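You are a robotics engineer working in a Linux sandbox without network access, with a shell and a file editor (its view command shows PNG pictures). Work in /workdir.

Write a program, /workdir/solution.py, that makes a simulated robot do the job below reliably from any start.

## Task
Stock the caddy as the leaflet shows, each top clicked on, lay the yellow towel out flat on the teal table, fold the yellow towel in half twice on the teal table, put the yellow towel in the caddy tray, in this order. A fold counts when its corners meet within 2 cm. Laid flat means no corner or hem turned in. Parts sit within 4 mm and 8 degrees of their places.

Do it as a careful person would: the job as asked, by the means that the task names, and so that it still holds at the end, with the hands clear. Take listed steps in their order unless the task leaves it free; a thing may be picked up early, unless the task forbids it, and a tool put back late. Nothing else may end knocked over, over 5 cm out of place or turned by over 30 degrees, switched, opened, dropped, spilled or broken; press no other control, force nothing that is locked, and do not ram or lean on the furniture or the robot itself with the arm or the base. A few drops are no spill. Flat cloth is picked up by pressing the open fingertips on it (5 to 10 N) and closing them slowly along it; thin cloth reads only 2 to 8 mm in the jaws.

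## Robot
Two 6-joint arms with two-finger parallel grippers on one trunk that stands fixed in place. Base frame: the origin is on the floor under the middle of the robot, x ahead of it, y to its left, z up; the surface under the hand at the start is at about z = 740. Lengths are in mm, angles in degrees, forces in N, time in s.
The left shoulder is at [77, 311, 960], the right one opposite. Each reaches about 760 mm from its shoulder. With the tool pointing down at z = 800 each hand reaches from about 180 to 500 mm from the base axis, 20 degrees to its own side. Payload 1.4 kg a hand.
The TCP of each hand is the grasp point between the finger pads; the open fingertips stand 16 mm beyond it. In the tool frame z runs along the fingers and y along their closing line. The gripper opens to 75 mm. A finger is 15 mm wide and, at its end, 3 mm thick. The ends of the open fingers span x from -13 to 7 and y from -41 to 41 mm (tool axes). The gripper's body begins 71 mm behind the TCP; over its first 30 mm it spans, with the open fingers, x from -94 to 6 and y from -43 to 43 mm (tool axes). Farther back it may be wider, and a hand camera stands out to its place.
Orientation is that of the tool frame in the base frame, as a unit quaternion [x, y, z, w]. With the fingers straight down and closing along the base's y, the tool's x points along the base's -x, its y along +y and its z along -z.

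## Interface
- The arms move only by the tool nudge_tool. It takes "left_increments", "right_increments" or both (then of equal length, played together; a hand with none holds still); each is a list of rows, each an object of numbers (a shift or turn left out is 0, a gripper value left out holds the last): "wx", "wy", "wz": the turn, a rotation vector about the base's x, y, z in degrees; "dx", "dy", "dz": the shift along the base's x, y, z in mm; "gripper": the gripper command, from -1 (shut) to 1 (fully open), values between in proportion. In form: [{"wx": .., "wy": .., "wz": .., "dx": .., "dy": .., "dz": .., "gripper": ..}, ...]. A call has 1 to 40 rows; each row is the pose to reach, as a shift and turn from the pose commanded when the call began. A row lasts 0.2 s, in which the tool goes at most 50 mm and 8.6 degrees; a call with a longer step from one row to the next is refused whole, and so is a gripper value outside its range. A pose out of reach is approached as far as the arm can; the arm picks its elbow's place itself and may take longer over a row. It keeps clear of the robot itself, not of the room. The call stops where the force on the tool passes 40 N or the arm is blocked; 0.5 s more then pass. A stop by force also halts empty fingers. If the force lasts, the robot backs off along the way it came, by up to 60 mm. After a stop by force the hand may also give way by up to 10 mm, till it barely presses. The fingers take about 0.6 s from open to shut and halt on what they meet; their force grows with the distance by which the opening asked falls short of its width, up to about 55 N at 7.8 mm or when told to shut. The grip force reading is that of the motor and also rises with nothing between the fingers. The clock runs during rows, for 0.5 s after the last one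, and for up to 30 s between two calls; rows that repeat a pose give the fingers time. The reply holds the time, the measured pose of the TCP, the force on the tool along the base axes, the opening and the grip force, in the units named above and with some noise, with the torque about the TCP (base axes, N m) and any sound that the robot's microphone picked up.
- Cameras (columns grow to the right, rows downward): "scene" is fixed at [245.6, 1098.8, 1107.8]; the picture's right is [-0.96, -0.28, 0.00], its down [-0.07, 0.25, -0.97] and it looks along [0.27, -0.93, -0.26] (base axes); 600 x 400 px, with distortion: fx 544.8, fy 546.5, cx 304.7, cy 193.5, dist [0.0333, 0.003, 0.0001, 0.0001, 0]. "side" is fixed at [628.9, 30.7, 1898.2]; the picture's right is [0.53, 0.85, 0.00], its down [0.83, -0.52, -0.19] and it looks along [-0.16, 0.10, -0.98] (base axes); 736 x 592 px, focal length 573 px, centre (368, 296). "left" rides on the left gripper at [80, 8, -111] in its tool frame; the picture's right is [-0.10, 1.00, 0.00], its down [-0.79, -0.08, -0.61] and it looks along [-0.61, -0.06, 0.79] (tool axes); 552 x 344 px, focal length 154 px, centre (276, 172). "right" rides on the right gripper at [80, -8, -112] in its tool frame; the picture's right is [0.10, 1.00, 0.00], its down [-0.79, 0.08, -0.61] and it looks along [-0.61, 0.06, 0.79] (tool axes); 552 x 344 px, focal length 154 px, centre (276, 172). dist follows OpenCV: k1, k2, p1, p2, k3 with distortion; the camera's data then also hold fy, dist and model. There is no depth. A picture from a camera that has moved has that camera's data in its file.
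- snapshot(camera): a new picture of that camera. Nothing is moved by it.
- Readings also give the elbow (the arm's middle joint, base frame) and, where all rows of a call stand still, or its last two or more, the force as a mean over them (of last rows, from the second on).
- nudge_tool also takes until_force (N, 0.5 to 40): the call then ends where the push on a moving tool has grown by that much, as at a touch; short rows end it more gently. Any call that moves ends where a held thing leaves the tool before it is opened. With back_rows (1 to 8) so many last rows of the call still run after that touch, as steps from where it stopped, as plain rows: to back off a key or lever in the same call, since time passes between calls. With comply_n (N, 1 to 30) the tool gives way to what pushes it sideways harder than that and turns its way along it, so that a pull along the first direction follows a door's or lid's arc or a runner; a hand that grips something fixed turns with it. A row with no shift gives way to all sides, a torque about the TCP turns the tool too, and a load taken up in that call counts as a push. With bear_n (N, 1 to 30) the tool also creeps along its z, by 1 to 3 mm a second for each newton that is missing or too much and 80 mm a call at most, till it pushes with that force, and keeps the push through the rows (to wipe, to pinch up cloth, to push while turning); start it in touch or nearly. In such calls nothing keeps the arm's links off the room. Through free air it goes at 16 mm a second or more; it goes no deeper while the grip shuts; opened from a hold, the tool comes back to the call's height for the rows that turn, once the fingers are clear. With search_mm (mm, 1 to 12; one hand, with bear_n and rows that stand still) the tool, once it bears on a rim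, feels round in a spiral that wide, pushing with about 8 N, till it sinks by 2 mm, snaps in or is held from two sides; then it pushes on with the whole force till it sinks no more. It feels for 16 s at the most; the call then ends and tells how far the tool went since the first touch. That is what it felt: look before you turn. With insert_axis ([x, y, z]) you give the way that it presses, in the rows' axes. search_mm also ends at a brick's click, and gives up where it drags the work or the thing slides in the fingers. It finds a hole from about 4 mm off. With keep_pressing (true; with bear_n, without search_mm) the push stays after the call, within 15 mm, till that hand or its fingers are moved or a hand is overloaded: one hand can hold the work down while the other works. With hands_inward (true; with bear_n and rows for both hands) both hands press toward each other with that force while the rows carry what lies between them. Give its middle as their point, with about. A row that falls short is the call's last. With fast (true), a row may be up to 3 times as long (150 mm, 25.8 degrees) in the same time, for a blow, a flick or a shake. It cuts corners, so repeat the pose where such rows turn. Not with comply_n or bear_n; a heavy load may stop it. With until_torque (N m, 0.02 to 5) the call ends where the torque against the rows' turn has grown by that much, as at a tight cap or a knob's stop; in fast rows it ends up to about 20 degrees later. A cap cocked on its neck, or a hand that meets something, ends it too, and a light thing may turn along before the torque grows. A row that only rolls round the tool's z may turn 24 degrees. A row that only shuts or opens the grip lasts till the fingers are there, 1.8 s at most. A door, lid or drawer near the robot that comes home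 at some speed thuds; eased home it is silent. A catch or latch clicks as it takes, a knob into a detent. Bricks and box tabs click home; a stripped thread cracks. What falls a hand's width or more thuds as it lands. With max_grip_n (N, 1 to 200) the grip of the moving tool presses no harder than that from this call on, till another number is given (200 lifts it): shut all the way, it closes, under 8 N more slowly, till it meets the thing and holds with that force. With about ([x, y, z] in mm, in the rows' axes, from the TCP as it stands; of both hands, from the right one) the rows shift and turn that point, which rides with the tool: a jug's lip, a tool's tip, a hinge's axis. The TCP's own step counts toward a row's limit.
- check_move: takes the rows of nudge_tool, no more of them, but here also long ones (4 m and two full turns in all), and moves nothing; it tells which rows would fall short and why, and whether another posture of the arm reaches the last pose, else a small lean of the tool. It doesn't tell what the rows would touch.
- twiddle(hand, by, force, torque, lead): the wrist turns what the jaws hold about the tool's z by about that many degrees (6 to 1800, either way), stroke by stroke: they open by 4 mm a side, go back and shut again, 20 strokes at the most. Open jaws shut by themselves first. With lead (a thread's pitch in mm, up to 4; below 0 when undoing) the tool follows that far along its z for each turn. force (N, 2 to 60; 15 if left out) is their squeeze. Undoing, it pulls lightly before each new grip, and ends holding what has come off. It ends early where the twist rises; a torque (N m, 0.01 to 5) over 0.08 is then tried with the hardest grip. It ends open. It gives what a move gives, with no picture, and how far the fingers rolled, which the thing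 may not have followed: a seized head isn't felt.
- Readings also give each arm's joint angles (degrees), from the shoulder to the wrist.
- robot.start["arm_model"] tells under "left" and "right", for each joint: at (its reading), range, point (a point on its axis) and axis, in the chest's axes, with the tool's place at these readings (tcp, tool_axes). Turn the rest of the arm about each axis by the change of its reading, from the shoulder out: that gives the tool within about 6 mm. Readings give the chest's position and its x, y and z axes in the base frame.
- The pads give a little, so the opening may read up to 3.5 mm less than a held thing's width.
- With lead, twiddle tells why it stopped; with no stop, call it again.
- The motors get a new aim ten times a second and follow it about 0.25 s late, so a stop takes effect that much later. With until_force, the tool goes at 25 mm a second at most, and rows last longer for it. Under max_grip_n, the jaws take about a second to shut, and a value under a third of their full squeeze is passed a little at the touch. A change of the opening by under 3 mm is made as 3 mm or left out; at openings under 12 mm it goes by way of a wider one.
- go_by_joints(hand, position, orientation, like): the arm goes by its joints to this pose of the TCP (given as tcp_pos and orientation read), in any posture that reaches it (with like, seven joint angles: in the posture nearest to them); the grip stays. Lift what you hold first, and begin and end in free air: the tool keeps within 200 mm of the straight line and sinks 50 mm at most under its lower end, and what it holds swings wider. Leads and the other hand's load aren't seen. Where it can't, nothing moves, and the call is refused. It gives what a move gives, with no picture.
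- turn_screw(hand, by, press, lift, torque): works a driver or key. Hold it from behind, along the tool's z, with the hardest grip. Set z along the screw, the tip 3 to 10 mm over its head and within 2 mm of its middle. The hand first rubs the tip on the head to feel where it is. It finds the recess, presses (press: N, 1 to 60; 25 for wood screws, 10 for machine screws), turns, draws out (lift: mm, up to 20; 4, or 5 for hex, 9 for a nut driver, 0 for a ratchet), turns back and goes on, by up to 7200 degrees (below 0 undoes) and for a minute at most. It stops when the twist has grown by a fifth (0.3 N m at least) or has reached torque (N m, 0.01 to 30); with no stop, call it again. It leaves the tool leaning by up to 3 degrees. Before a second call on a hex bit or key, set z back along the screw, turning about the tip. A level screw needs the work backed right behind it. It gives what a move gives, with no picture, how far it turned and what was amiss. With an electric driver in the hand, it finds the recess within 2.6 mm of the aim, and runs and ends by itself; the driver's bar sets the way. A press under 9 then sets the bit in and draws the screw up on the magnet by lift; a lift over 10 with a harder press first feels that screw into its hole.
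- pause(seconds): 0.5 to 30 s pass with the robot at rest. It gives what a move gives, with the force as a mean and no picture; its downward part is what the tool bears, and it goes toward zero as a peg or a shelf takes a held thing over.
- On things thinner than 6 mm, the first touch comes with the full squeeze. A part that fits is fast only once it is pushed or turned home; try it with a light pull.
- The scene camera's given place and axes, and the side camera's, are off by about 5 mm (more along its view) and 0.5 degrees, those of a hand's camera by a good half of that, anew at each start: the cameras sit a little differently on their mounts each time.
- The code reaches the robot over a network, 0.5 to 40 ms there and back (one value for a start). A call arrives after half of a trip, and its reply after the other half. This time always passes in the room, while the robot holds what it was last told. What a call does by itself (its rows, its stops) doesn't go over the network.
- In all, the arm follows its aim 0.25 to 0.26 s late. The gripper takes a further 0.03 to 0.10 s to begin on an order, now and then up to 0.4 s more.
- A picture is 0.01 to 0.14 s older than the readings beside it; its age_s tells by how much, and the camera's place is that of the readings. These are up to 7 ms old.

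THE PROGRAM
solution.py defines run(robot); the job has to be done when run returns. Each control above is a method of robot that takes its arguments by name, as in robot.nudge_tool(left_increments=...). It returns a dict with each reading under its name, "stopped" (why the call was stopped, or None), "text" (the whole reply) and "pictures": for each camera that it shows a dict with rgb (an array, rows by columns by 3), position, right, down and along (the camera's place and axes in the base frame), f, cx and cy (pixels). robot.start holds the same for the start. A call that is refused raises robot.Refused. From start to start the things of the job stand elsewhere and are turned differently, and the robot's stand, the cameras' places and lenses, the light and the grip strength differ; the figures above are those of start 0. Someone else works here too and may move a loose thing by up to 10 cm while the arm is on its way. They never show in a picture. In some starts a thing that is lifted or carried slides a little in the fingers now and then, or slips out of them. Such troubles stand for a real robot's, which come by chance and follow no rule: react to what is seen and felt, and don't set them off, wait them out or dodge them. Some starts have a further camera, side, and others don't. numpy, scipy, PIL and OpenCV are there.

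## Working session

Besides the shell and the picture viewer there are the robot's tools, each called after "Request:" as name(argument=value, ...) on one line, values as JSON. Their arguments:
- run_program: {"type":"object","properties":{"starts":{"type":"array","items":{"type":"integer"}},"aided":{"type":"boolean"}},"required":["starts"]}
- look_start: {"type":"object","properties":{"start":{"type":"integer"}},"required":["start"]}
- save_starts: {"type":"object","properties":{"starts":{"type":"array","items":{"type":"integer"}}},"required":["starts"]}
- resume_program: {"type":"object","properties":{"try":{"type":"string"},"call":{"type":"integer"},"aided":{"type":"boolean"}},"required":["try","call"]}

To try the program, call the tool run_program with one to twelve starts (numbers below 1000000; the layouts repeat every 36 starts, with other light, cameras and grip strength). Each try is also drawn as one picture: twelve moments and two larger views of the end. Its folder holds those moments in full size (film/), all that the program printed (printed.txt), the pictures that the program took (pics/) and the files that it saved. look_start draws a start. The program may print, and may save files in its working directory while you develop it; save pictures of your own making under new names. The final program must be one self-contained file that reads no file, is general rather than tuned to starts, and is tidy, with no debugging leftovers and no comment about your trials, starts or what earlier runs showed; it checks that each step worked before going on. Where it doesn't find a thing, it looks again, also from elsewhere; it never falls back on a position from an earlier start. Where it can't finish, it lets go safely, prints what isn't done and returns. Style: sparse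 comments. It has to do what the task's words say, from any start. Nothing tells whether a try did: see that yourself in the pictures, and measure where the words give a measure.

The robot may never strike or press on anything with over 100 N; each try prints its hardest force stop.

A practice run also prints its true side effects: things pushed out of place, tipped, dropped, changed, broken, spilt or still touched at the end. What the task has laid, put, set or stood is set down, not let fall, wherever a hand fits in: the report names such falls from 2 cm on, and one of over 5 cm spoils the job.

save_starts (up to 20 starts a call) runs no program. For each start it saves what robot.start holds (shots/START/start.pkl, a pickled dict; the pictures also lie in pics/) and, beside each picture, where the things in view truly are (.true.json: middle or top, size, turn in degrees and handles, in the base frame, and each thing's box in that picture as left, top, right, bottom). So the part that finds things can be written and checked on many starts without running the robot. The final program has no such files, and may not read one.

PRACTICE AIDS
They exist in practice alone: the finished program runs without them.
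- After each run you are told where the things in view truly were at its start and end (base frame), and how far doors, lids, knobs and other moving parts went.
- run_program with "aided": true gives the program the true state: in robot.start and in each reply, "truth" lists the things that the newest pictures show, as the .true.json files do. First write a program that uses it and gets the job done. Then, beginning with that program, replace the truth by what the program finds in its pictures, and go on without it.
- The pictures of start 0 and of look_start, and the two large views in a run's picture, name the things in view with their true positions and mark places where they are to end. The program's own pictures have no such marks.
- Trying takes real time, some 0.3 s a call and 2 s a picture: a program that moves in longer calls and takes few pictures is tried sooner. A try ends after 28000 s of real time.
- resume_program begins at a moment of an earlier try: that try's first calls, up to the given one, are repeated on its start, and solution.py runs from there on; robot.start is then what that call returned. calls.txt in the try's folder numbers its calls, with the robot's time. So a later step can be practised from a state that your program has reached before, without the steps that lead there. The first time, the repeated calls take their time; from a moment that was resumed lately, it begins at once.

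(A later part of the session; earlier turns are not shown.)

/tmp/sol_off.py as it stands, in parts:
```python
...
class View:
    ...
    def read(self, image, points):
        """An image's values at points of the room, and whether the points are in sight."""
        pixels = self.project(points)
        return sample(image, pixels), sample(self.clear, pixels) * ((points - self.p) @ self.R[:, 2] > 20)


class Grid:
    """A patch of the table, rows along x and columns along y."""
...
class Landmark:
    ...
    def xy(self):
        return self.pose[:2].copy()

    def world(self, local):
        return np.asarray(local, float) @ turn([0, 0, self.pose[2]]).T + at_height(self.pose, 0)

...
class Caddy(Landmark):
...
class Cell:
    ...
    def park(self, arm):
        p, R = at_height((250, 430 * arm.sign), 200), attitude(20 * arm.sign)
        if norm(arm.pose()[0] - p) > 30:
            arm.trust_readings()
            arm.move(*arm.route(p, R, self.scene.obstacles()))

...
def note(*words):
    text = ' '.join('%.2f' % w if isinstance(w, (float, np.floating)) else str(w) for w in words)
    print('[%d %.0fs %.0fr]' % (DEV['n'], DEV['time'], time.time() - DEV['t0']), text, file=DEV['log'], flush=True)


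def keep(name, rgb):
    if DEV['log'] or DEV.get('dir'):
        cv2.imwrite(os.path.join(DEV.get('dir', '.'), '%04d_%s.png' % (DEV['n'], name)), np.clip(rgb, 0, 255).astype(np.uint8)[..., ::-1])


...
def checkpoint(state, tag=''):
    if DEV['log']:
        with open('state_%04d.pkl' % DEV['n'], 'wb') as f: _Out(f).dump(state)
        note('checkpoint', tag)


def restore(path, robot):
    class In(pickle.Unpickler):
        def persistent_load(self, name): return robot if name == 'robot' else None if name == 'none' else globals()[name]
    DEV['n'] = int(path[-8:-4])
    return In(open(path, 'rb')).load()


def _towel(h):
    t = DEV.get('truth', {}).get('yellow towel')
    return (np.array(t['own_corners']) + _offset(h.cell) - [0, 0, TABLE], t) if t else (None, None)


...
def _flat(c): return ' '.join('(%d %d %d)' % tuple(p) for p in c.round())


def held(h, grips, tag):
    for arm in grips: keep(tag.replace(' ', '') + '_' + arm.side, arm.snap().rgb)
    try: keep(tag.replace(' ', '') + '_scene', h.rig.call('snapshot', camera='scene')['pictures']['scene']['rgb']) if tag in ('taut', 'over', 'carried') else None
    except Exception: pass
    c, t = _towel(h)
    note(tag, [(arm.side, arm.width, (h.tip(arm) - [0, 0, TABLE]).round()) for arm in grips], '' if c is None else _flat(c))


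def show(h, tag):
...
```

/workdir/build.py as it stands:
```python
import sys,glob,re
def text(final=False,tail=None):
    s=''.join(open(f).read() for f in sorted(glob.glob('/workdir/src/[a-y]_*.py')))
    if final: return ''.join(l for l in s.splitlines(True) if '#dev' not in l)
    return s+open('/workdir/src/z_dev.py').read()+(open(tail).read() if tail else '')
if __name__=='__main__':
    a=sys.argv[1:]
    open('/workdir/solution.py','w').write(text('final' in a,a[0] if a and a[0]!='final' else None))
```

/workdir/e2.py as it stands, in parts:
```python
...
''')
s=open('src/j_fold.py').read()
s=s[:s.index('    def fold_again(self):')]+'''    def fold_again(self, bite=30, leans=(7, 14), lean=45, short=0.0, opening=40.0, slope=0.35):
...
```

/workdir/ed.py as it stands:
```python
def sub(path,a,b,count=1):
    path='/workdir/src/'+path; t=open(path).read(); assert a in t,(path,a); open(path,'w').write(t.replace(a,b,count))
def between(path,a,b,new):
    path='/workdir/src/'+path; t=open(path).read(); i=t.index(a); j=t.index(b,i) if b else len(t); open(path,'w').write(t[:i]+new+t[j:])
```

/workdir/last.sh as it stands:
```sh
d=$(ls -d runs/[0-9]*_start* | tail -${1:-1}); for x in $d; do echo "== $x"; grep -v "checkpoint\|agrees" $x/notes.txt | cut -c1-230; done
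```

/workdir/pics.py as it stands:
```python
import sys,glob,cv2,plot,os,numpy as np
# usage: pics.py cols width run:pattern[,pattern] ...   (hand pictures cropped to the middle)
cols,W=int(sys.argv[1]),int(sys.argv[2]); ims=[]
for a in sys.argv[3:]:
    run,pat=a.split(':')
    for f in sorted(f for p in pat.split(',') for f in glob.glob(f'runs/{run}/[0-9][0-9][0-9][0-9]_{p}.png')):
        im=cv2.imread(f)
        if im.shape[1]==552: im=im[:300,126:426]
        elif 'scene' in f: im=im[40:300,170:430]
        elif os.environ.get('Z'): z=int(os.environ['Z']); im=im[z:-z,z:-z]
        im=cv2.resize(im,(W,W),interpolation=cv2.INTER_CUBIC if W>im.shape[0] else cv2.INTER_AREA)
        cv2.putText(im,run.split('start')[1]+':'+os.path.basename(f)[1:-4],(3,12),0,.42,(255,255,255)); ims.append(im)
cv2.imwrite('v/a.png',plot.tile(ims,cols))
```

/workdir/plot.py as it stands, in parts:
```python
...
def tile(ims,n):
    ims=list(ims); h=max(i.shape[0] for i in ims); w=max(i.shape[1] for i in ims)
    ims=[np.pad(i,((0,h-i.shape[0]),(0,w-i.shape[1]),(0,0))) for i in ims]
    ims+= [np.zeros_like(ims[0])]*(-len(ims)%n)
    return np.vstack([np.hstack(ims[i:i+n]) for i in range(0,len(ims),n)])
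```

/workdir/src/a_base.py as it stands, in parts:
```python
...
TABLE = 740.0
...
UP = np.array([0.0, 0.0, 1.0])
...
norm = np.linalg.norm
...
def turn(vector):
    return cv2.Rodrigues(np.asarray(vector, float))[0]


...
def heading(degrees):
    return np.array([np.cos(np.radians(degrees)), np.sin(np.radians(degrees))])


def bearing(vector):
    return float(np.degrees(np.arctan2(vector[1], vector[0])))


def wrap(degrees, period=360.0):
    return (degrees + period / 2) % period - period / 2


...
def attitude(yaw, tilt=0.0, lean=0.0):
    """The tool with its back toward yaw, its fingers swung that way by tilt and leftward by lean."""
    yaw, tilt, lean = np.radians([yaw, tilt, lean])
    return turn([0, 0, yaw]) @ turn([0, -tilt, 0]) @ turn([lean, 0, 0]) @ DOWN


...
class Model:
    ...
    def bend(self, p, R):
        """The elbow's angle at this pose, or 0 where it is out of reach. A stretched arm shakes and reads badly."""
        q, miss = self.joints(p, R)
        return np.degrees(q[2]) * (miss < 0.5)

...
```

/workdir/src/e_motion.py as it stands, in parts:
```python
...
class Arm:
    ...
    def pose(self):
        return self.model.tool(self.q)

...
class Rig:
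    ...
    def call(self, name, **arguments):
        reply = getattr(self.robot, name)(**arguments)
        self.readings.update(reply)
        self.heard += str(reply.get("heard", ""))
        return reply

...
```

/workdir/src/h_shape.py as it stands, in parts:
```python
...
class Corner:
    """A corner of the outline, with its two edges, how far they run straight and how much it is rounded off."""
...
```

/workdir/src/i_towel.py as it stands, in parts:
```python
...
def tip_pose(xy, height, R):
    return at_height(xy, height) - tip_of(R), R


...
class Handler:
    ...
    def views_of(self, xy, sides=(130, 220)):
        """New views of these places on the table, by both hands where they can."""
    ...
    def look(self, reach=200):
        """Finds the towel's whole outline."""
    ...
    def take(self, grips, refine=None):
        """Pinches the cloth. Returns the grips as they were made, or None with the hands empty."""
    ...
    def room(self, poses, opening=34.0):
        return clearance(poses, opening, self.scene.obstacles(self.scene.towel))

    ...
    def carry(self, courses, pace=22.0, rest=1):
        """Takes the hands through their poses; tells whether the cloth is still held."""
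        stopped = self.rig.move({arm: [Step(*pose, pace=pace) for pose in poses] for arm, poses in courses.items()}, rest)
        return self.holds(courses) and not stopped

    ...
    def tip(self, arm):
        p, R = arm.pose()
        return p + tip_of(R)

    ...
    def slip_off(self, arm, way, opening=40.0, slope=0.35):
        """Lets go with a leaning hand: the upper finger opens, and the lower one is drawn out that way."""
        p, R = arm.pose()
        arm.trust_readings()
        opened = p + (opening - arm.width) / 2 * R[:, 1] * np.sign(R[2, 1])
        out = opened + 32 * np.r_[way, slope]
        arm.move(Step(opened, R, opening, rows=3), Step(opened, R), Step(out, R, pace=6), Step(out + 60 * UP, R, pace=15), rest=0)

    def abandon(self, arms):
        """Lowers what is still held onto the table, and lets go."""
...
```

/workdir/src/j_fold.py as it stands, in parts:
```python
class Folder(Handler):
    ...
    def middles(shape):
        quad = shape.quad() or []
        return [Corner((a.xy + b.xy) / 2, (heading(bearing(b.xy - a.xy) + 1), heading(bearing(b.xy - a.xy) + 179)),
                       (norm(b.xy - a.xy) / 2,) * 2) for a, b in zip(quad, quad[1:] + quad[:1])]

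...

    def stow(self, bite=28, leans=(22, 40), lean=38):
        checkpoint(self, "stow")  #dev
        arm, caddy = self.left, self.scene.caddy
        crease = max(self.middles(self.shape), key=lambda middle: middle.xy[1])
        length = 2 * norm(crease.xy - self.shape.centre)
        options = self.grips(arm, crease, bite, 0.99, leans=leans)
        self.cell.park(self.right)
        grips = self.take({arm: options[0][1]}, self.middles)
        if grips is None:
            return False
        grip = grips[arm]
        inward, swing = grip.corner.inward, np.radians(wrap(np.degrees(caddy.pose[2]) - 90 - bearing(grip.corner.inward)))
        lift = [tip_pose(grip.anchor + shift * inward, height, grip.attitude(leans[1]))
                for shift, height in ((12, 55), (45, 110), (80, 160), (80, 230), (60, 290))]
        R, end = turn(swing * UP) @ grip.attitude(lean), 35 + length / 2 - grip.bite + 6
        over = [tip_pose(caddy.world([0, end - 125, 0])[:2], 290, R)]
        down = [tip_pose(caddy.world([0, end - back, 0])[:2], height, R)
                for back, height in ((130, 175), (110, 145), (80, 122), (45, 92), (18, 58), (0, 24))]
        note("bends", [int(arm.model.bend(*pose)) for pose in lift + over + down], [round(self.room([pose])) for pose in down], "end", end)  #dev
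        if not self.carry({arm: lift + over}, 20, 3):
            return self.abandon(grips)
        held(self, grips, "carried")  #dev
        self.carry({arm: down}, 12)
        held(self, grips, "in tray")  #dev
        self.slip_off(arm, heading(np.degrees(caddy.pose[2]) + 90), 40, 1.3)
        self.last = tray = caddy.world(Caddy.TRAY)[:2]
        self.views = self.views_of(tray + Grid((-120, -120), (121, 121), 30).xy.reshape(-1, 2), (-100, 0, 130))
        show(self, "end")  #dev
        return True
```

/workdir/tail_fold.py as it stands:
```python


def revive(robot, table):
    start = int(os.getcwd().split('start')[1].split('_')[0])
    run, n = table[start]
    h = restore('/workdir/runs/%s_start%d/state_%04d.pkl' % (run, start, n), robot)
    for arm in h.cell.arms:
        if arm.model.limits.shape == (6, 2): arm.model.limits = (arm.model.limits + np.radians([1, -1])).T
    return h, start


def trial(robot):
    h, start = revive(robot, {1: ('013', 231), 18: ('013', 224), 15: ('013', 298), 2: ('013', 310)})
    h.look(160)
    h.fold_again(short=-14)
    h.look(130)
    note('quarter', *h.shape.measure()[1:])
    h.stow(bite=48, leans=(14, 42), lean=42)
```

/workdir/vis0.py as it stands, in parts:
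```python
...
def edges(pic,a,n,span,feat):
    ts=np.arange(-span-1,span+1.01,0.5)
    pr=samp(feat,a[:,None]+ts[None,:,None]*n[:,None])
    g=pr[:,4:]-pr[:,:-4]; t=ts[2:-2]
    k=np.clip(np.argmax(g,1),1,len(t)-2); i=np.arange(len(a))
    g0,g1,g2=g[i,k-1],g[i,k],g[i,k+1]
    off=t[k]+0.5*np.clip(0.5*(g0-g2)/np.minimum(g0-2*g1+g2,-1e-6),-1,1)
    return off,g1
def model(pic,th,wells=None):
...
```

```bash
cd /workdir; sh last.sh; Z=70 python3 pics.py 5 280 '016_start1:*'
```

```text
== runs/016_start1
[234 338s 6r] shape (264 -241 13) (254 -241 3) (257 82 4) (268 76 13) open 0.52 top 21.00 area 0.53
[238 347s 18r] take right yaw 0 tilt 10 al 1.00 bite 30 [341.2  84.2] moved [ 3.  -0.3] angle 178 true 3 at [-75.7  -8.2  13. ]
[240 354s 37r] shut [(6.7, array([0.2, 5.7, 2.9]), np.float64(8.6))]
[243 358s 54r] taken [('right', 6.7, array([343.,  53.,   9.]))] (265 -240 13) (254 -241 3) (261 85 3) (273 79 15)
[243 358s 54r] bends [71, 98, 110, 118, 131, 131, 129] 25.14 end [ 338.  -228.7] twist -4.76
[246 365s 93r] over [('right', 6.3, array([ 338., -226.,   15.]))] (265 -245 13) (253 -246 3) (257 -221 50) (263 -241 22)
[250 375s 115r] shape (263 -249 9) (252 -249 3) (247 -239 19) (259 -244 13) open 0.27 top 40.00 area 0.27
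[250 375s 115r] quarter [173.8 155.8 179.5 170.7] 6.59
[253 381s 122r] take left yaw -6 tilt 0 al 1.00 bite 48 [342.9 -91.3] moved [ 1.8 -2.9] angle 177 true 3 at [ -85.1 -150.2   13. ]
[255 388s 148r] shut [(11.3, array([1.7, 9.5, 0.6]), np.float64(12.6))]
[257 389s 159r] taken [('left', 11.3, array([ 341., -138.,    9.]))] (259 -247 9) (248 -246 3) (242 -234 19) (255 -242 13)
[257 389s 159r] bends [87, 75, 59, 41, 0, 0, 110, 112, 110, 107, 104, 101] [75, 69, 62, 49, 15, -19] end 74.36
[261 400s 207r] carried [('left', 11.2, array([318., 261., 282.]))] (276 249 155) (276 271 142) (257 241 179) (276 235 162)
[263 407s 242r] in tray [('left', 11.2, array([321., 384.,  20.]))] (255 261 27) (271 282 11) (239 276 33) (262 259 32)
[266 417s 267r] end (256 261 27) (271 282 11) (239 275 32) (262 259 32) open 0.27 top 51.00 area 0.27
```

View /workdir/v/a.png

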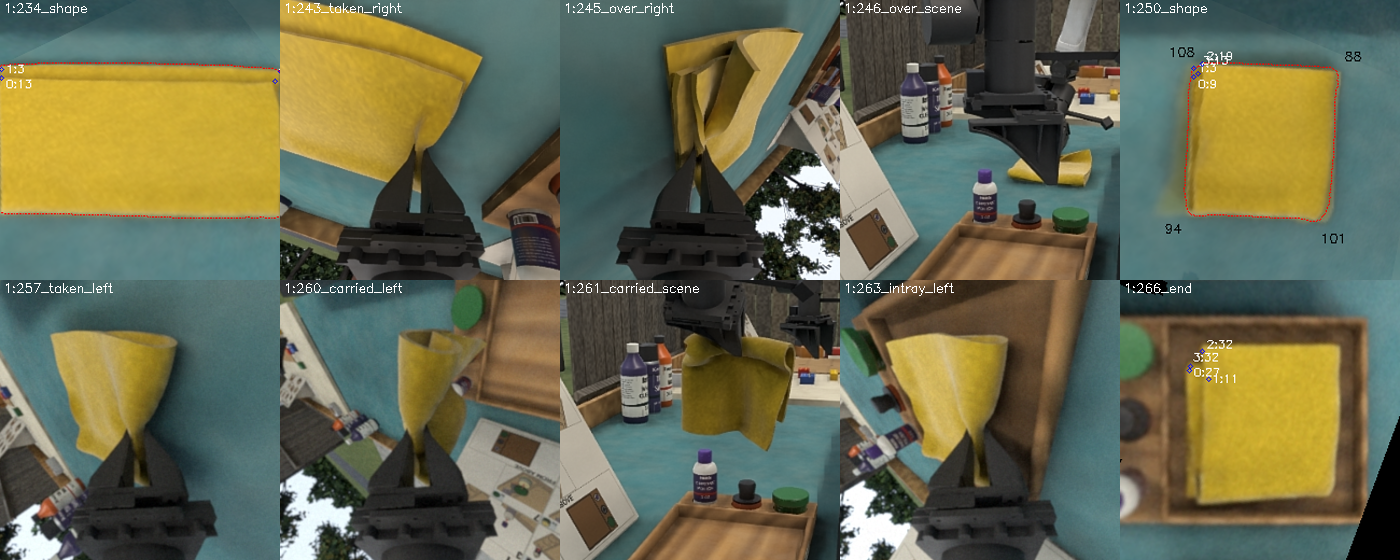

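```bash
cd /workdir; cat > e3.py <<'E'
from ed import *
s=open('src/j_fold.py').read()
s=s[:s.index('    def stow(self')]+'''    def stow(self, bite=48, leans=(14, 42), lean=42, aside=28, carry_lean=42, roll=0):
        checkpoint(self, "stow")  #dev
        arm, caddy = self.left, self.scene.caddy

        def creases(shape):
            return [Corner(side.xy + aside * side.edges[0], side.edges, side.lengths) for side in self.middles(shape)]

        crease = max(creases(self.shape), key=lambda side: side.xy[1])
        options = self.grips(arm, crease, bite, 0.99, leans=leans)
        self.cell.park(self.right)
        grips = self.take({arm: options[0][1]}, creases)
        if grips is None:
            return False
        grip = grips[arm]
        inward, swing = grip.corner.inward, np.radians(wrap(np.degrees(caddy.pose[2]) - 90 - bearing(grip.corner.inward)))
        lift = [tip_pose(grip.anchor + shift * inward, height, grip.attitude(leans[1]))
                for shift, height in ((12, 50), (40, 95), (70, 140), (60, 200), (30, 270))]
        R, end = turn(swing * UP) @ grip.attitude(lean), 132 - grip.bite
        over = [tip_pose(caddy.world([-aside, -70, 0])[:2], 270, R)]
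        down = [tip_pose(caddy.world([-aside, y, 0])[:2], height, R)
                for y, height in ((-72, 185), (-45, 155), (-5, 128), (35, 95), (end - 18, 58), (end, 26))]
        note("bends", [int(arm.model.bend(*pose)) for pose in lift + over + down], [round(self.room([pose])) for pose in down], "end", end)  #dev
        if not self.carry({arm: lift + over}, 20, 3):
            return self.abandon(grips)
        held(self, grips, "carried")  #dev
        for k in range(0, 6, 2): self.carry({arm: down[k:k + 2]}, 12); held(self, grips, "in tray")  #dev
        self.slip_off(arm, heading(np.degrees(caddy.pose[2]) + 90), 40, 1.3)
        self.last = tray = caddy.world(Caddy.TRAY)[:2]
        self.views = self.views_of(tray + Grid((-120, -120), (121, 121), 30).xy.reshape(-1, 2), (-100, 0, 130))
        show(self, "end")  #dev
        return True
'''
open('src/j_fold.py','w').write(s)
t=open('tail_fold.py').read()
t=t[:t.index('def trial')]
open('tail_stow.py','w').write(t+'''def trial(robot):
    h, start = revive(robot, {1: ('016', 250)})
    h.look(130)
    h.stow()
''')
E
python3 e3.py; python3 build.py tail_stow.py; grep checkpoint runs/016_start1/notes.txt; head -3 runs/016_start1/calls.txt; tail -3 runs/016_start1/calls.txt
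```

```text
[234 338s 6r] checkpoint fold again
[250 375s 115r] checkpoint stow
1 2.1 s nudge_tool
2 2.1 s snapshot
3 2.2 s snapshot
264 410.8 s nudge_tool
265 417.0 s nudge_tool
266 417.0 s snapshot
```

Request:
resume_program(try="016_start1", call=250, aided=true)

```text
start 1: the program ran to its end; ended at 418 s after 22 calls; force stops 0; side effects: none; picture: runs/017_start1/film.png
truly, at the start (base frame, mm): wax tin middle [453.0, -47.0, 760.0], turned 180.0 degrees; wax applicator middle [251.0, 84.0, 759.0], turned 173.0 degrees; polish bottle middle [398.0, 85.0, 789.0], turned -176.0 degrees; wax tin lid middle [370.0, -4.0, 746.0], turned 10.0 degrees; polish cap middle [296.0, 28.0, 750.0], turned 14.0 degrees; applicator grip middle [491.0, 131.0, 754.0], turned -27.0 degrees; yellow towel middle [350.0, -308.0, 762.0], its own corners [[354.0, -295.0, 743.0], [233.0, -405.0, 755.0], [391.0, -390.0, 783.0], [445.0, -209.0, 744.0]], 29% lying open; teal table top [491.0, 0.0, 740.0], turned -90.0 degrees; caddy tray top [320.0, 340.0, 748.0], turned -90.0 degrees; waxing caddy middle [320.0, 305.0, 755.0], turned -90.0 degrees
truly, at the end (base frame, mm): wax tin middle [247.0, 193.0, 768.0], turned 147.0 degrees; wax applicator middle [319.0, 193.0, 767.0], turned -147.0 degrees; polish bottle middle [391.0, 193.0, 797.0], turned -162.0 degrees; wax tin lid middle [247.0, 193.0, 784.0], turned -35.0 degrees; polish cap middle [391.0, 193.0, 842.0], turned 46.0 degrees; applicator grip middle [319.0, 193.0, 790.0], turned -119.0 degrees; yellow towel middle [313.0, 337.0, 764.0], its own corners [[238.0, 259.0, 767.0], [256.0, 257.0, 750.0], [226.0, 281.0, 763.0], [248.0, 265.0, 772.0]], 26% lying open; teal table top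 [491.0, 0.0, 740.0], turned -90.0 degrees; caddy tray top [320.0, 340.0, 748.0], turned -90.0 degrees; waxing caddy middle [320.0, 305.0, 755.0], turned -90.0 degrees; leaflet middle [600.0, 447.0, 873.0], turned -93.0 degrees
```

```bash
cd /workdir; sh last.sh; Z=70 python3 pics.py 4 300 '017_start1:*'
```

```text
== runs/017_start1
[253 376s 107r] shape (263 -249 9) (252 -249 3) (247 -239 19) (259 -244 13) open 0.27 top 40.00 area 0.27
[256 382s 115r] take left yaw -6 tilt 0 al 1.00 bite 48 [314.4 -89.8] moved [ 1.2 -1. ] angle 178 true 2 at [ -68.2 -148.6   19. ]
[258 389s 138r] shut [(9.9, array([1.8, 5.9, 0.9]), np.float64(10.4))]
[260 390s 148r] taken [('left', 9.5, array([ 312., -136.,   12.]))] (258 -252 9) (248 -251 3) (242 -237 19) (254 -247 13)
[260 390s 148r] bends [95, 87, 75, 69, 61, 101, 117, 119, 116, 113, 109, 106] [84, 79, 57, 33, 15, -17] end 84
[263 399s 187r] carried [('left', 9.4, array([290., 238., 265.]))] (244 234 137) (249 246 120) (235 218 170) (249 212 151)
[265 402s 209r] in tray [('left', 9.4, array([292., 263., 152.]))] (238 211 58) (263 266 21) (230 213 66) (254 200 56)
[267 405s 231r] in tray [('left', 9.4, array([291., 342.,  92.]))] (241 245 25) (264 258 11) (230 259 32) (253 242 31)
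[269 408s 249r] in tray [('left', 9.4, array([291., 389.,  25.]))] (237 262 27) (255 259 10) (225 284 24) (247 268 31)
[272 418s 271r] end (237 261 27) (255 259 10) (225 283 23) (247 267 32) open 0.26 top 49.00 area 0.27
```

View /workdir/v/a.png

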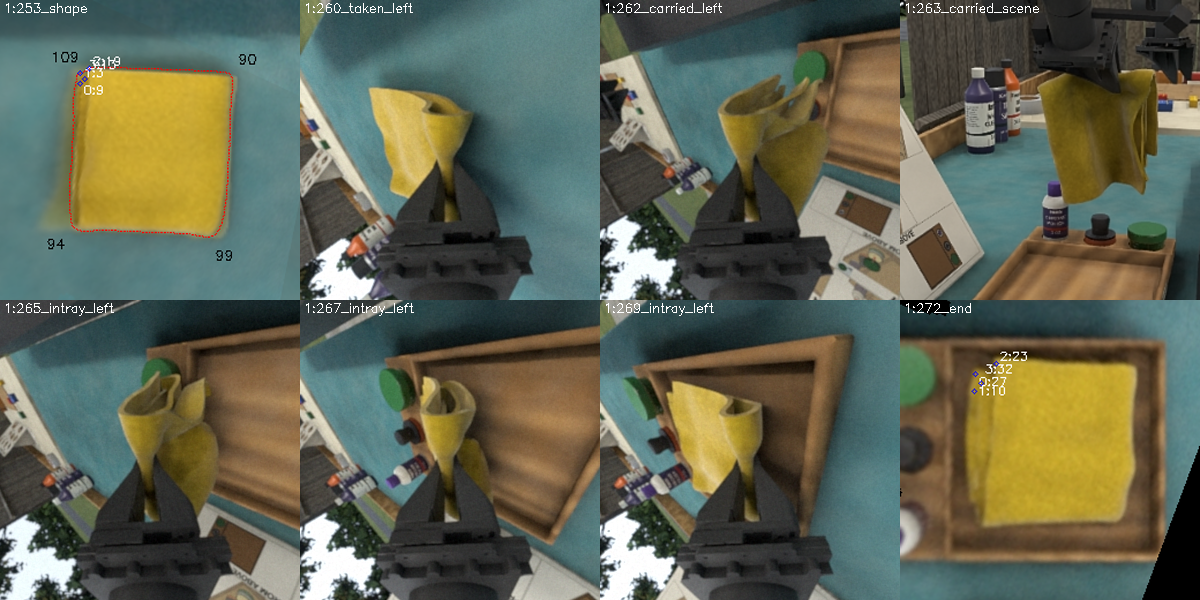

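```bash
cd /workdir; cat > rv.py <<'E'


def revive(robot, table):
    start = int(os.getcwd().split('start')[1].split('_')[0])
    run, n = table[start]
    h = restore('/workdir/runs/%s_start%d/state_%04d.pkl' % (run, start, n), robot)
    for arm in h.cell.arms:
        if arm.model.limits.shape == (6, 2): arm.model.limits = (arm.model.limits + np.radians([1, -1])).T
    return h, start


def rel(h, arm, tag, scene=False):
    keep(tag.replace(' ', ''), h.rig.call('snapshot', camera='scene' if scene else arm.side)['pictures']['scene' if scene else arm.side]['rgb'])
    c, t = _towel(h); tip = h.tip(arm) - [0, 0, TABLE]
    note(tag, 'tip', tip.round(), 'w', arm.width, _flat(c - [tip[0], tip[1], 0]), 'spread', max(norm((a - b)[:2]) for a in c for b in c), 'top', t['top_z'] - TABLE)

E
cat rv.py > tail_stow.py; cat >> tail_stow.py <<'E'

def trial(robot):
    h, start = revive(robot, {1: ('016', 250)})
    h.look(130)
    arm, caddy, aside, bite = h.left, h.scene.caddy, 8, 48
    creases = lambda shape: [Corner(side.xy + aside * side.edges[0], side.edges, side.lengths) for side in h.middles(shape)]
    crease = max(creases(h.shape), key=lambda side: side.xy[1])
    h.cell.park(h.right)
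    grip = h.take({arm: h.grips(arm, crease, bite, 0.99, leans=(14, 42))[0][1]}, creases)[arm]
    rel(h, arm, 'taken')
    inward, swing = grip.corner.inward, np.radians(wrap(np.degrees(caddy.pose[2]) - 90 - bearing(grip.corner.inward)))
    A = lambda lean: turn(swing * UP) @ grip.attitude(lean)
    at = lambda y, z, lean=42, x=0: tip_pose(caddy.world([x - aside, y, 0])[:2], z, A(lean))
    h.carry({arm: [tip_pose(grip.anchor + s * inward, z, grip.attitude(l)) for s, z, l in ((12, 50, 30), (40, 95, 15), (70, 140, 8), (50, 190, 5))]}, 20, 2)
    rel(h, arm, 'hang 5', True)
    h.carry({arm: [at(-200, 260, 12), at(-50, 260, 12), at(-30, 200, 0)]}, 20, 2)
    rel(h, arm, 'hang 0', True)
    h.carry({arm: [at(-30, 200, -25)]}, 20, 2)
    rel(h, arm, 'hang -25', True)
    h.carry({arm: [at(-30, 200, 0)]}, 20, 2)
    rel(h, arm, 'hang 0', True)
    h.carry({arm: [at(-55, 165, 0), at(-35, 140, 10), at(0, 118, 25), at(40, 88, 42), at(66, 56), at(84, 22)]}, 12)
    rel(h, arm, 'laid')
    h.carry({arm: [at(64, 20), at(86, 20), at(64, 20), at(86, 20)]}, 8)
    rel(h, arm, 'jiggled y')
    h.carry({arm: [at(86, 20, x=14), at(86, 20, x=-14), at(86, 20, x=14), at(86, 20, x=-14), at(86, 20)]}, 8)
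    rel(h, arm, 'jiggled x')
    h.slip_off(arm, heading(90), 40, 1.3)
    rel(h, arm, 'released')
E
python3 build.py tail_stow.py
```

```text
(no output)
```

Request:
resume_program(try="016_start1", call=250, aided=true)

```text
start 1: the program ran to its end; ended at 421 s after 27 calls; force stops 0; side effects: none; picture: runs/018_start1/film.png
truly, at the start (base frame, mm): wax tin middle [453.0, -47.0, 760.0], turned 180.0 degrees; wax applicator middle [251.0, 84.0, 759.0], turned 173.0 degrees; polish bottle middle [398.0, 85.0, 789.0], turned -176.0 degrees; wax tin lid middle [370.0, -4.0, 746.0], turned 10.0 degrees; polish cap middle [296.0, 28.0, 750.0], turned 14.0 degrees; applicator grip middle [491.0, 131.0, 754.0], turned -27.0 degrees; yellow towel middle [350.0, -308.0, 762.0], its own corners [[354.0, -295.0, 743.0], [233.0, -405.0, 755.0], [391.0, -390.0, 783.0], [445.0, -209.0, 744.0]], 29% lying open; teal table top [491.0, 0.0, 740.0], turned -90.0 degrees; caddy tray top [320.0, 340.0, 748.0], turned -90.0 degrees; waxing caddy middle [320.0, 305.0, 755.0], turned -90.0 degrees
truly, at the end (base frame, mm): wax tin middle [247.0, 193.0, 768.0], turned 147.0 degrees; wax applicator middle [319.0, 193.0, 767.0], turned -147.0 degrees; polish bottle middle [391.0, 193.0, 797.0], turned -162.0 degrees; wax tin lid middle [247.0, 193.0, 784.0], turned -35.0 degrees; polish cap middle [391.0, 193.0, 842.0], turned 46.0 degrees; applicator grip middle [319.0, 193.0, 790.0], turned -119.0 degrees; yellow towel middle [316.0, 348.0, 761.0], its own corners [[244.0, 272.0, 765.0], [239.0, 297.0, 751.0], [231.0, 282.0, 776.0], [251.0, 270.0, 773.0]], 26% lying open; teal table top [491.0, 0.0, 740.0], turned -90.0 degrees;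 caddy tray top [320.0, 340.0, 748.0], turned -90.0 degrees; waxing caddy middle [320.0, 305.0, 755.0], turned -90.0 degrees; leaflet middle [600.0, 447.0, 873.0], turned -93.0 degrees
```

```bash
cd /workdir; sh last.sh; python3 - <<'E'
import glob,cv2,plot
d=sorted(glob.glob('runs/[0-9]*_start*'))[-1]; ims=[]
for f in sorted(glob.glob(d+'/0*_[hljr]*.png')):
    im=cv2.imread(f); im=im[:300,126:426] if im.shape[1]==552 else im[40:300,170:430]
    im=cv2.resize(im,(300,300),interpolation=cv2.INTER_CUBIC); cv2.putText(im,f.split('/')[-1][:-4],(3,12),0,.42,(255,255,255)); ims.append(im)
cv2.imwrite('v/a.png',plot.tile(ims,4))
E
```

```text
== runs/018_start1
[253 376s 5r] shape (263 -249 9) (252 -249 3) (247 -239 19) (259 -244 13) open 0.27 top 40.00 area 0.27
[256 382s 15r] take left yaw -6 tilt 0 al 1.00 bite 48 [334.2 -91.9] moved [ 1.5 -1.3] angle 177 true 3 at [ -76.2 -151.1   13. ]
[258 389s 47r] shut [(12.0, array([2.9, 8.5, 0.8]), np.float64(10.9))]
[260 391s 59r] taken [('left', 11.9, array([ 331., -139.,   12.]))] (260 -254 9) (250 -253 3) (245 -242 19) (256 -248 14)
[261 391s 61r] taken tip [ 331. -139.   12.] w 11.90 (-71 -115 9) (-81 -114 3) (-86 -103 19) (-75 -109 14) spread 19.21 top 40.00
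[263 394s 80r] hang 5 tip [ 310. -182.  164.] w 11.60 (-46 -5 33) (-49 22 24) (-67 -21 55) (-48 -20 42) spread 46.62 top 199.00
[265 401s 120r] hang 0 tip [310. 273. 198.] w 11.60 (-62 6 73) (-68 30 67) (-80 -21 95) (-62 -16 80) spread 52.39 top 231.00
[267 402s 132r] hang -25 tip [310. 273. 194.] w 11.30 (-66 17 71) (-72 41 68) (-83 -15 87) (-66 -4 75) spread 57.07 top 225.00
[269 404s 144r] hang 0 tip [310. 280. 196.] w 11.10 (-65 4 72) (-72 26 65) (-82 -27 93) (-63 -20 78) spread 53.94 top 226.00
[271 410s 178r] laid tip [309. 392.  21.] w 10.90 (-66 -122 22) (-71 -94 11) (-79 -111 34) (-59 -124 32) spread 32.31 top 52.00
[273 413s 204r] jiggled y tip [309. 392.  19.] w 10.90 (-66 -122 22) (-71 -93 11) (-79 -112 34) (-59 -125 32) spread 34.18 top 50.00
[275 417s 236r] jiggled x tip [310. 393.  19.] w 10.90 (-66 -120 25) (-71 -95 11) (-79 -110 36) (-59 -122 33) spread 29.55 top 49.00
[277 421s 257r] released tip [310. 413. 127.] w 39.60 (-67 -140 25) (-72 -115 11) (-80 -130 36) (-60 -142 33) spread 29.55 top 48.00
```

View /workdir/v/a.png

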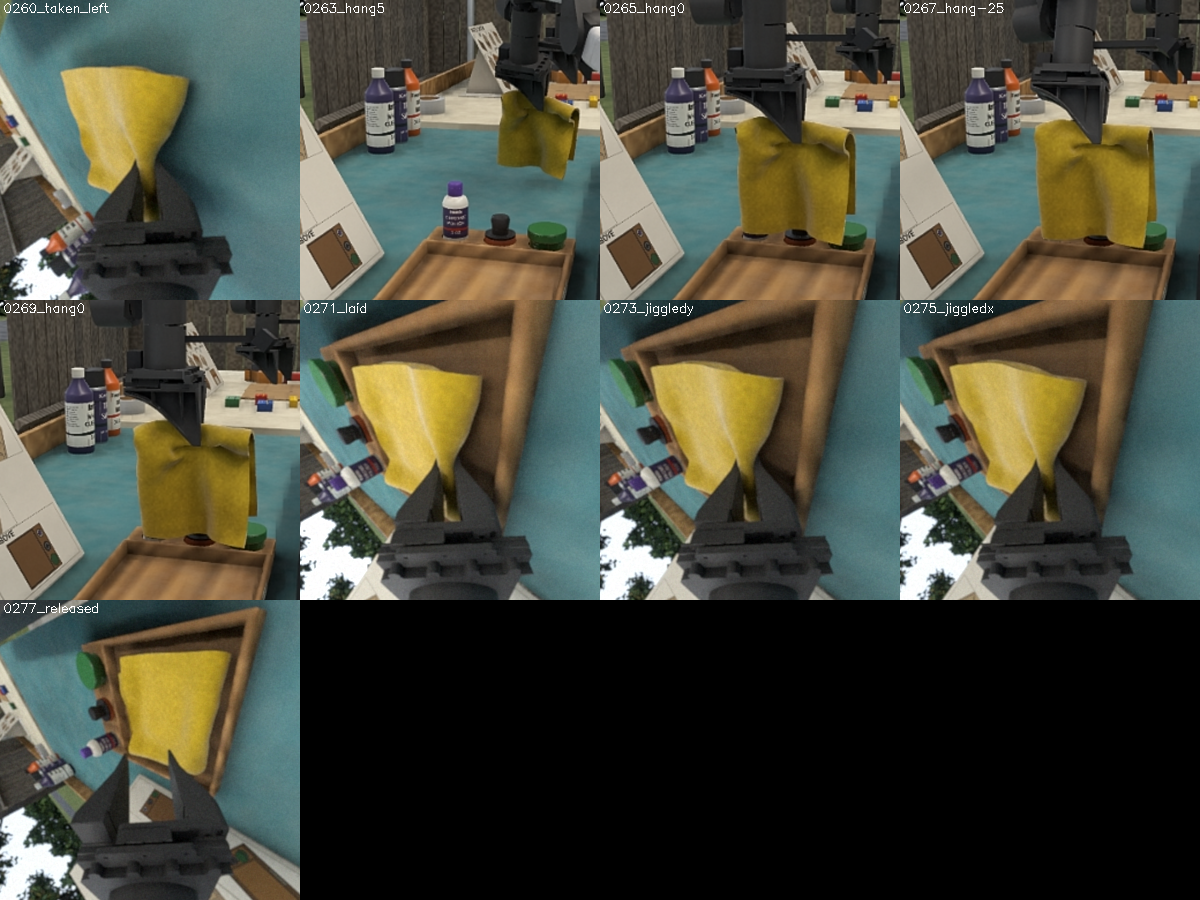

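```bash
cd /workdir; python3 - <<'E'
s=open('tail_stow.py').read()
a=s.index("    h.carry({arm: [tip_pose(grip.anchor")
s=s[:a]+'''    h.carry({arm: [tip_pose(grip.anchor + s * inward, z, grip.attitude(l)) for s, z, l in ((12, 50, 40), (40, 95, 35), (60, 140, 30), (30, 200, 25))] + [at(-200, 262, 15), at(-75, 262, 5), at(-70, 190, -10)]}, 24, 2)
    rel(h, arm, 'hang', True)
    h.carry({arm: [at(-72, 140, 0), at(-20, 131, 10)]}, 12)
    rel(h, arm, 'landing', True)
    h.carry({arm: [at(22, 112, 25), at(55, 82, 38), at(76, 50), at(86, 22)]}, 12)
    rel(h, arm, 'laid')
    h.slip_off(arm, heading(90), 40, 1.3)
    rel(h, arm, 'released')
'''
open('tail_stow.py','w').write(s)
E
python3 build.py tail_stow.py; cat > rp.py <<'E'
import glob,cv2,plot,sys
d=sorted(glob.glob('runs/[0-9]*_start*'))[-1]; ims=[]
for f in sorted(glob.glob(d+'/0*_[%s]*.png'%sys.argv[1])):
    im=cv2.imread(f); im=im[:300,126:426] if im.shape[1]==552 else im[40:300,170:430] if im.shape[1]==600 else im[70:-70,70:-70]
    im=cv2.resize(im,(300,300),interpolation=cv2.INTER_CUBIC); cv2.putText(im,f.split('/')[-1][:-4],(3,12),0,.42,(255,255,255)); ims.append(im)
cv2.imwrite('v/a.png',plot.tile(ims,min(len(ims),5)))
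E
```

```text
(no output)
```

Request:
resume_program(try="016_start1", call=250, aided=true)

```text
start 1: the program ran to its end; ended at 410 s after 19 calls; force stops 0; side effects: none; picture: runs/019_start1/film.png
truly, at the start (base frame, mm): wax tin middle [453.0, -47.0, 760.0], turned 180.0 degrees; wax applicator middle [251.0, 84.0, 759.0], turned 173.0 degrees; polish bottle middle [398.0, 85.0, 789.0], turned -176.0 degrees; wax tin lid middle [370.0, -4.0, 746.0], turned 10.0 degrees; polish cap middle [296.0, 28.0, 750.0], turned 14.0 degrees; applicator grip middle [491.0, 131.0, 754.0], turned -27.0 degrees; yellow towel middle [350.0, -308.0, 762.0], its own corners [[354.0, -295.0, 743.0], [233.0, -405.0, 755.0], [391.0, -390.0, 783.0], [445.0, -209.0, 744.0]], 29% lying open; teal table top [491.0, 0.0, 740.0], turned -90.0 degrees; caddy tray top [320.0, 340.0, 748.0], turned -90.0 degrees; waxing caddy middle [320.0, 305.0, 755.0], turned -90.0 degrees
truly, at the end (base frame, mm): wax tin middle [247.0, 193.0, 768.0], turned 147.0 degrees; wax applicator middle [319.0, 193.0, 767.0], turned -147.0 degrees; polish bottle middle [391.0, 193.0, 797.0], turned -162.0 degrees; wax tin lid middle [247.0, 193.0, 784.0], turned -35.0 degrees; polish cap middle [391.0, 193.0, 842.0], turned 46.0 degrees; applicator grip middle [319.0, 193.0, 790.0], turned -119.0 degrees; yellow towel middle [323.0, 344.0, 761.0], its own corners [[249.0, 268.0, 759.0], [258.0, 248.0, 751.0], [237.0, 276.0, 763.0], [259.0, 263.0, 764.0]], 27% lying open; teal table top [491.0, 0.0, 740.0], turned -90.0 degrees; caddy tray top [320.0, 340.0, 748.0], turned -90.0 degrees; waxing caddy middle [320.0, 305.0, 755.0], turned -90.0 degrees; leaflet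 middle [600.0, 447.0, 873.0], turned -93.0 degrees
```

```bash
cd /workdir; sh last.sh | tail -5; python3 rp.py hlr
```

```text
[261 391s 60r] taken tip [ 333. -136.   11.] w 10.70 (-68 -117 9) (-78 -117 3) (-83 -106 20) (-72 -112 14) spread 18.60 top 41.00
[263 399s 110r] hang tip [313. 234. 188.] w 10.40 (-53 -13 59) (-50 33 30) (-73 -33 80) (-46 -29 65) spread 69.89 top 222.00
[265 402s 128r] landing tip [311. 292. 127.] w 10.40 (-64 -23 18) (-54 -43 11) (-76 -28 23) (-55 -38 16) spread 26.63 top 160.00
[267 406s 152r] laid tip [309. 395.  22.] w 10.20 (-60 -125 19) (-51 -145 11) (-71 -117 24) (-50 -129 24) spread 34.41 top 51.00
[269 410s 169r] released tip [311. 414. 128.] w 39.60 (-62 -144 19) (-53 -164 11) (-74 -136 23) (-52 -149 24) spread 35.00 top 48.00
```

View /workdir/v/a.png

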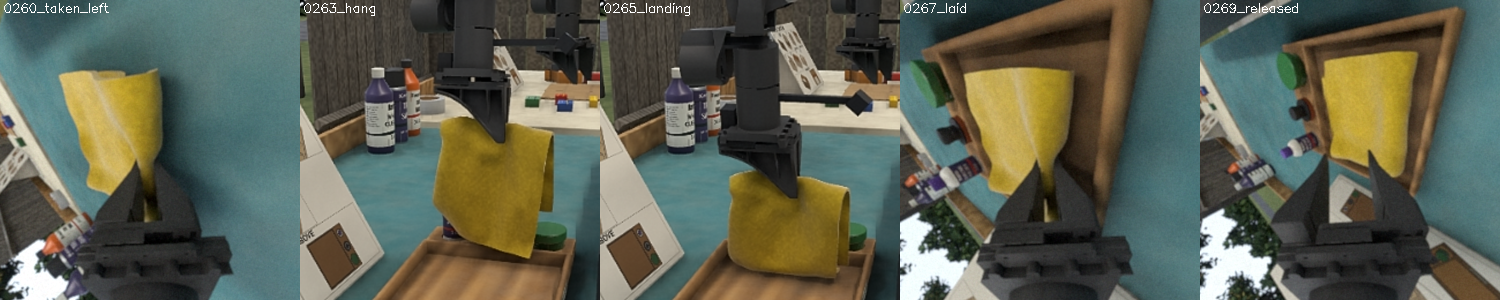

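```bash
cd /workdir; cat rv.py > tail_stow.py; cat >> tail_stow.py <<'E'

def trial(robot):
    h, start = revive(robot, {1: ('016', 250)})
    h.look(130)
    arm, aside, bite = h.right, -18, 50
    creases = lambda shape: [Corner(side.xy + aside * side.edges[0], side.edges, side.lengths) for side in h.middles(shape)]
    crease = min(creases(h.shape), key=lambda side: side.xy[1])
    h.cell.park(h.left)
    grip = h.take({arm: h.grips(arm, crease, bite, 0.99, leans=(14, 42))[0][1]}, creases)[arm]
    rel(h, arm, 'pinched')
    inward = grip.corner.inward
    at = lambda s, z, lean=42: tip_pose(grip.anchor + s * inward, z, grip.attitude(lean))
    h.carry({arm: [at(12, 50, 40), at(40, 95, 35), at(70, 140, 25), at(90, 200, 10), at(160, 200, 0)]}, 24, 2)
    rel(h, arm, 'hang', True)
    rel(h, arm, 'hang')
    h.carry({arm: [at(156, 135, 0), at(104, 124, 10), at(62, 104, 25), at(30, 74, 38), at(10, 42), at(0, 14)]}, 12)
    rel(h, arm, 'laid')
    h.slip_off(arm, -inward, 40, 0.5)
    rel(h, arm, 'released')
E
python3 build.py tail_stow.py
```

```text
(no output)
```

Request:
resume_program(try="016_start1", call=250, aided=true)

```text
start 1: the program ran to its end; ended at 405 s after 18 calls; force stops 1, the hardest at 40 N; side effects: none; picture: runs/020_start1/film.png
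truly, at the start (base frame, mm): wax tin middle [453.0, -47.0, 760.0], turned 180.0 degrees; wax applicator middle [251.0, 84.0, 759.0], turned 173.0 degrees; polish bottle middle [398.0, 85.0, 789.0], turned -176.0 degrees; wax tin lid middle [370.0, -4.0, 746.0], turned 10.0 degrees; polish cap middle [296.0, 28.0, 750.0], turned 14.0 degrees; applicator grip middle [491.0, 131.0, 754.0], turned -27.0 degrees; yellow towel middle [350.0, -308.0, 762.0], its own corners [[354.0, -295.0, 743.0], [233.0, -405.0, 755.0], [391.0, -390.0, 783.0], [445.0, -209.0, 744.0]], 29% lying open; teal table top [491.0, 0.0, 740.0], turned -90.0 degrees; caddy tray top [320.0, 340.0, 748.0], turned -90.0 degrees; waxing caddy middle [320.0, 305.0, 755.0], turned -90.0 degrees
truly, at the end (base frame, mm): wax tin middle [247.0, 193.0, 768.0], turned 147.0 degrees; wax applicator middle [319.0, 193.0, 767.0], turned -147.0 degrees; polish bottle middle [391.0, 193.0, 797.0], turned -162.0 degrees; wax tin lid middle [247.0, 193.0, 784.0], turned -35.0 degrees; polish cap middle [391.0, 193.0, 842.0], turned 46.0 degrees; applicator grip middle [319.0, 193.0, 790.0], turned -119.0 degrees; yellow towel middle [334.0, -162.0, 753.0], its own corners [[268.0, -245.0, 748.0], [257.0, -239.0, 743.0], [247.0, -234.0, 757.0], [264.0, -243.0, 753.0]], 27% lying open; teal table top [491.0, 0.0, 740.0], turned -90.0 degrees; caddy tray top [320.0, 340.0, 748.0], turned -90.0 degrees; waxing caddy middle [320.0, 305.0, 755.0], turned -90.0 degrees; leaflet middle [600.0, 447.0, 873.0], turned -93.0 degrees
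```

```bash
cd /workdir; sh last.sh | tail -8; python3 rp.py hlrp
```

```text
[258 389s 35r] stopped: stopped in row 15 (right hand): the force on the tool passed its limit at 40 N (the readings are from after the stop); the commanded pose is now the measured one
[258 389s 35r] shut [(22.8, array([  0.8, -20.1,   9.9]), np.float64(0.6))]
[260 391s 48r] taken [('right', 11.1, array([ 327., -206.,   13.]))] (281 -242 11) (274 -244 3) (256 -236 29) (270 -238 27)
[261 391s 50r] pinched tip [ 327. -206.   13.] w 11.10 (-45 -37 11) (-52 -39 3) (-70 -31 29) (-56 -33 27) spread 25.71 top 48.00
[263 395s 78r] hang tip [329. -41. 197.] w 10.30 (-46 -28 212) (-51 -38 202) (-70 -9 229) (-56 -14 229) spread 34.67 top 239.00
[264 395s 79r] hang tip [329. -41. 197.] w 10.30 (-46 -28 212) (-50 -38 202) (-70 -9 229) (-56 -14 229) spread 35.23 top 239.00
[266 401s 118r] laid tip [ 324. -205.   13.] w 10.10 (-45 -33 5) (-57 -32 3) (-72 -29 27) (-54 -35 22) spread 27.29 top 48.00
[268 404s 135r] released tip [ 323. -224.   95.] w 39.80 (-56 -19 8) (-67 -13 3) (-77 -8 17) (-60 -17 13) spread 23.71 top 38.00
```

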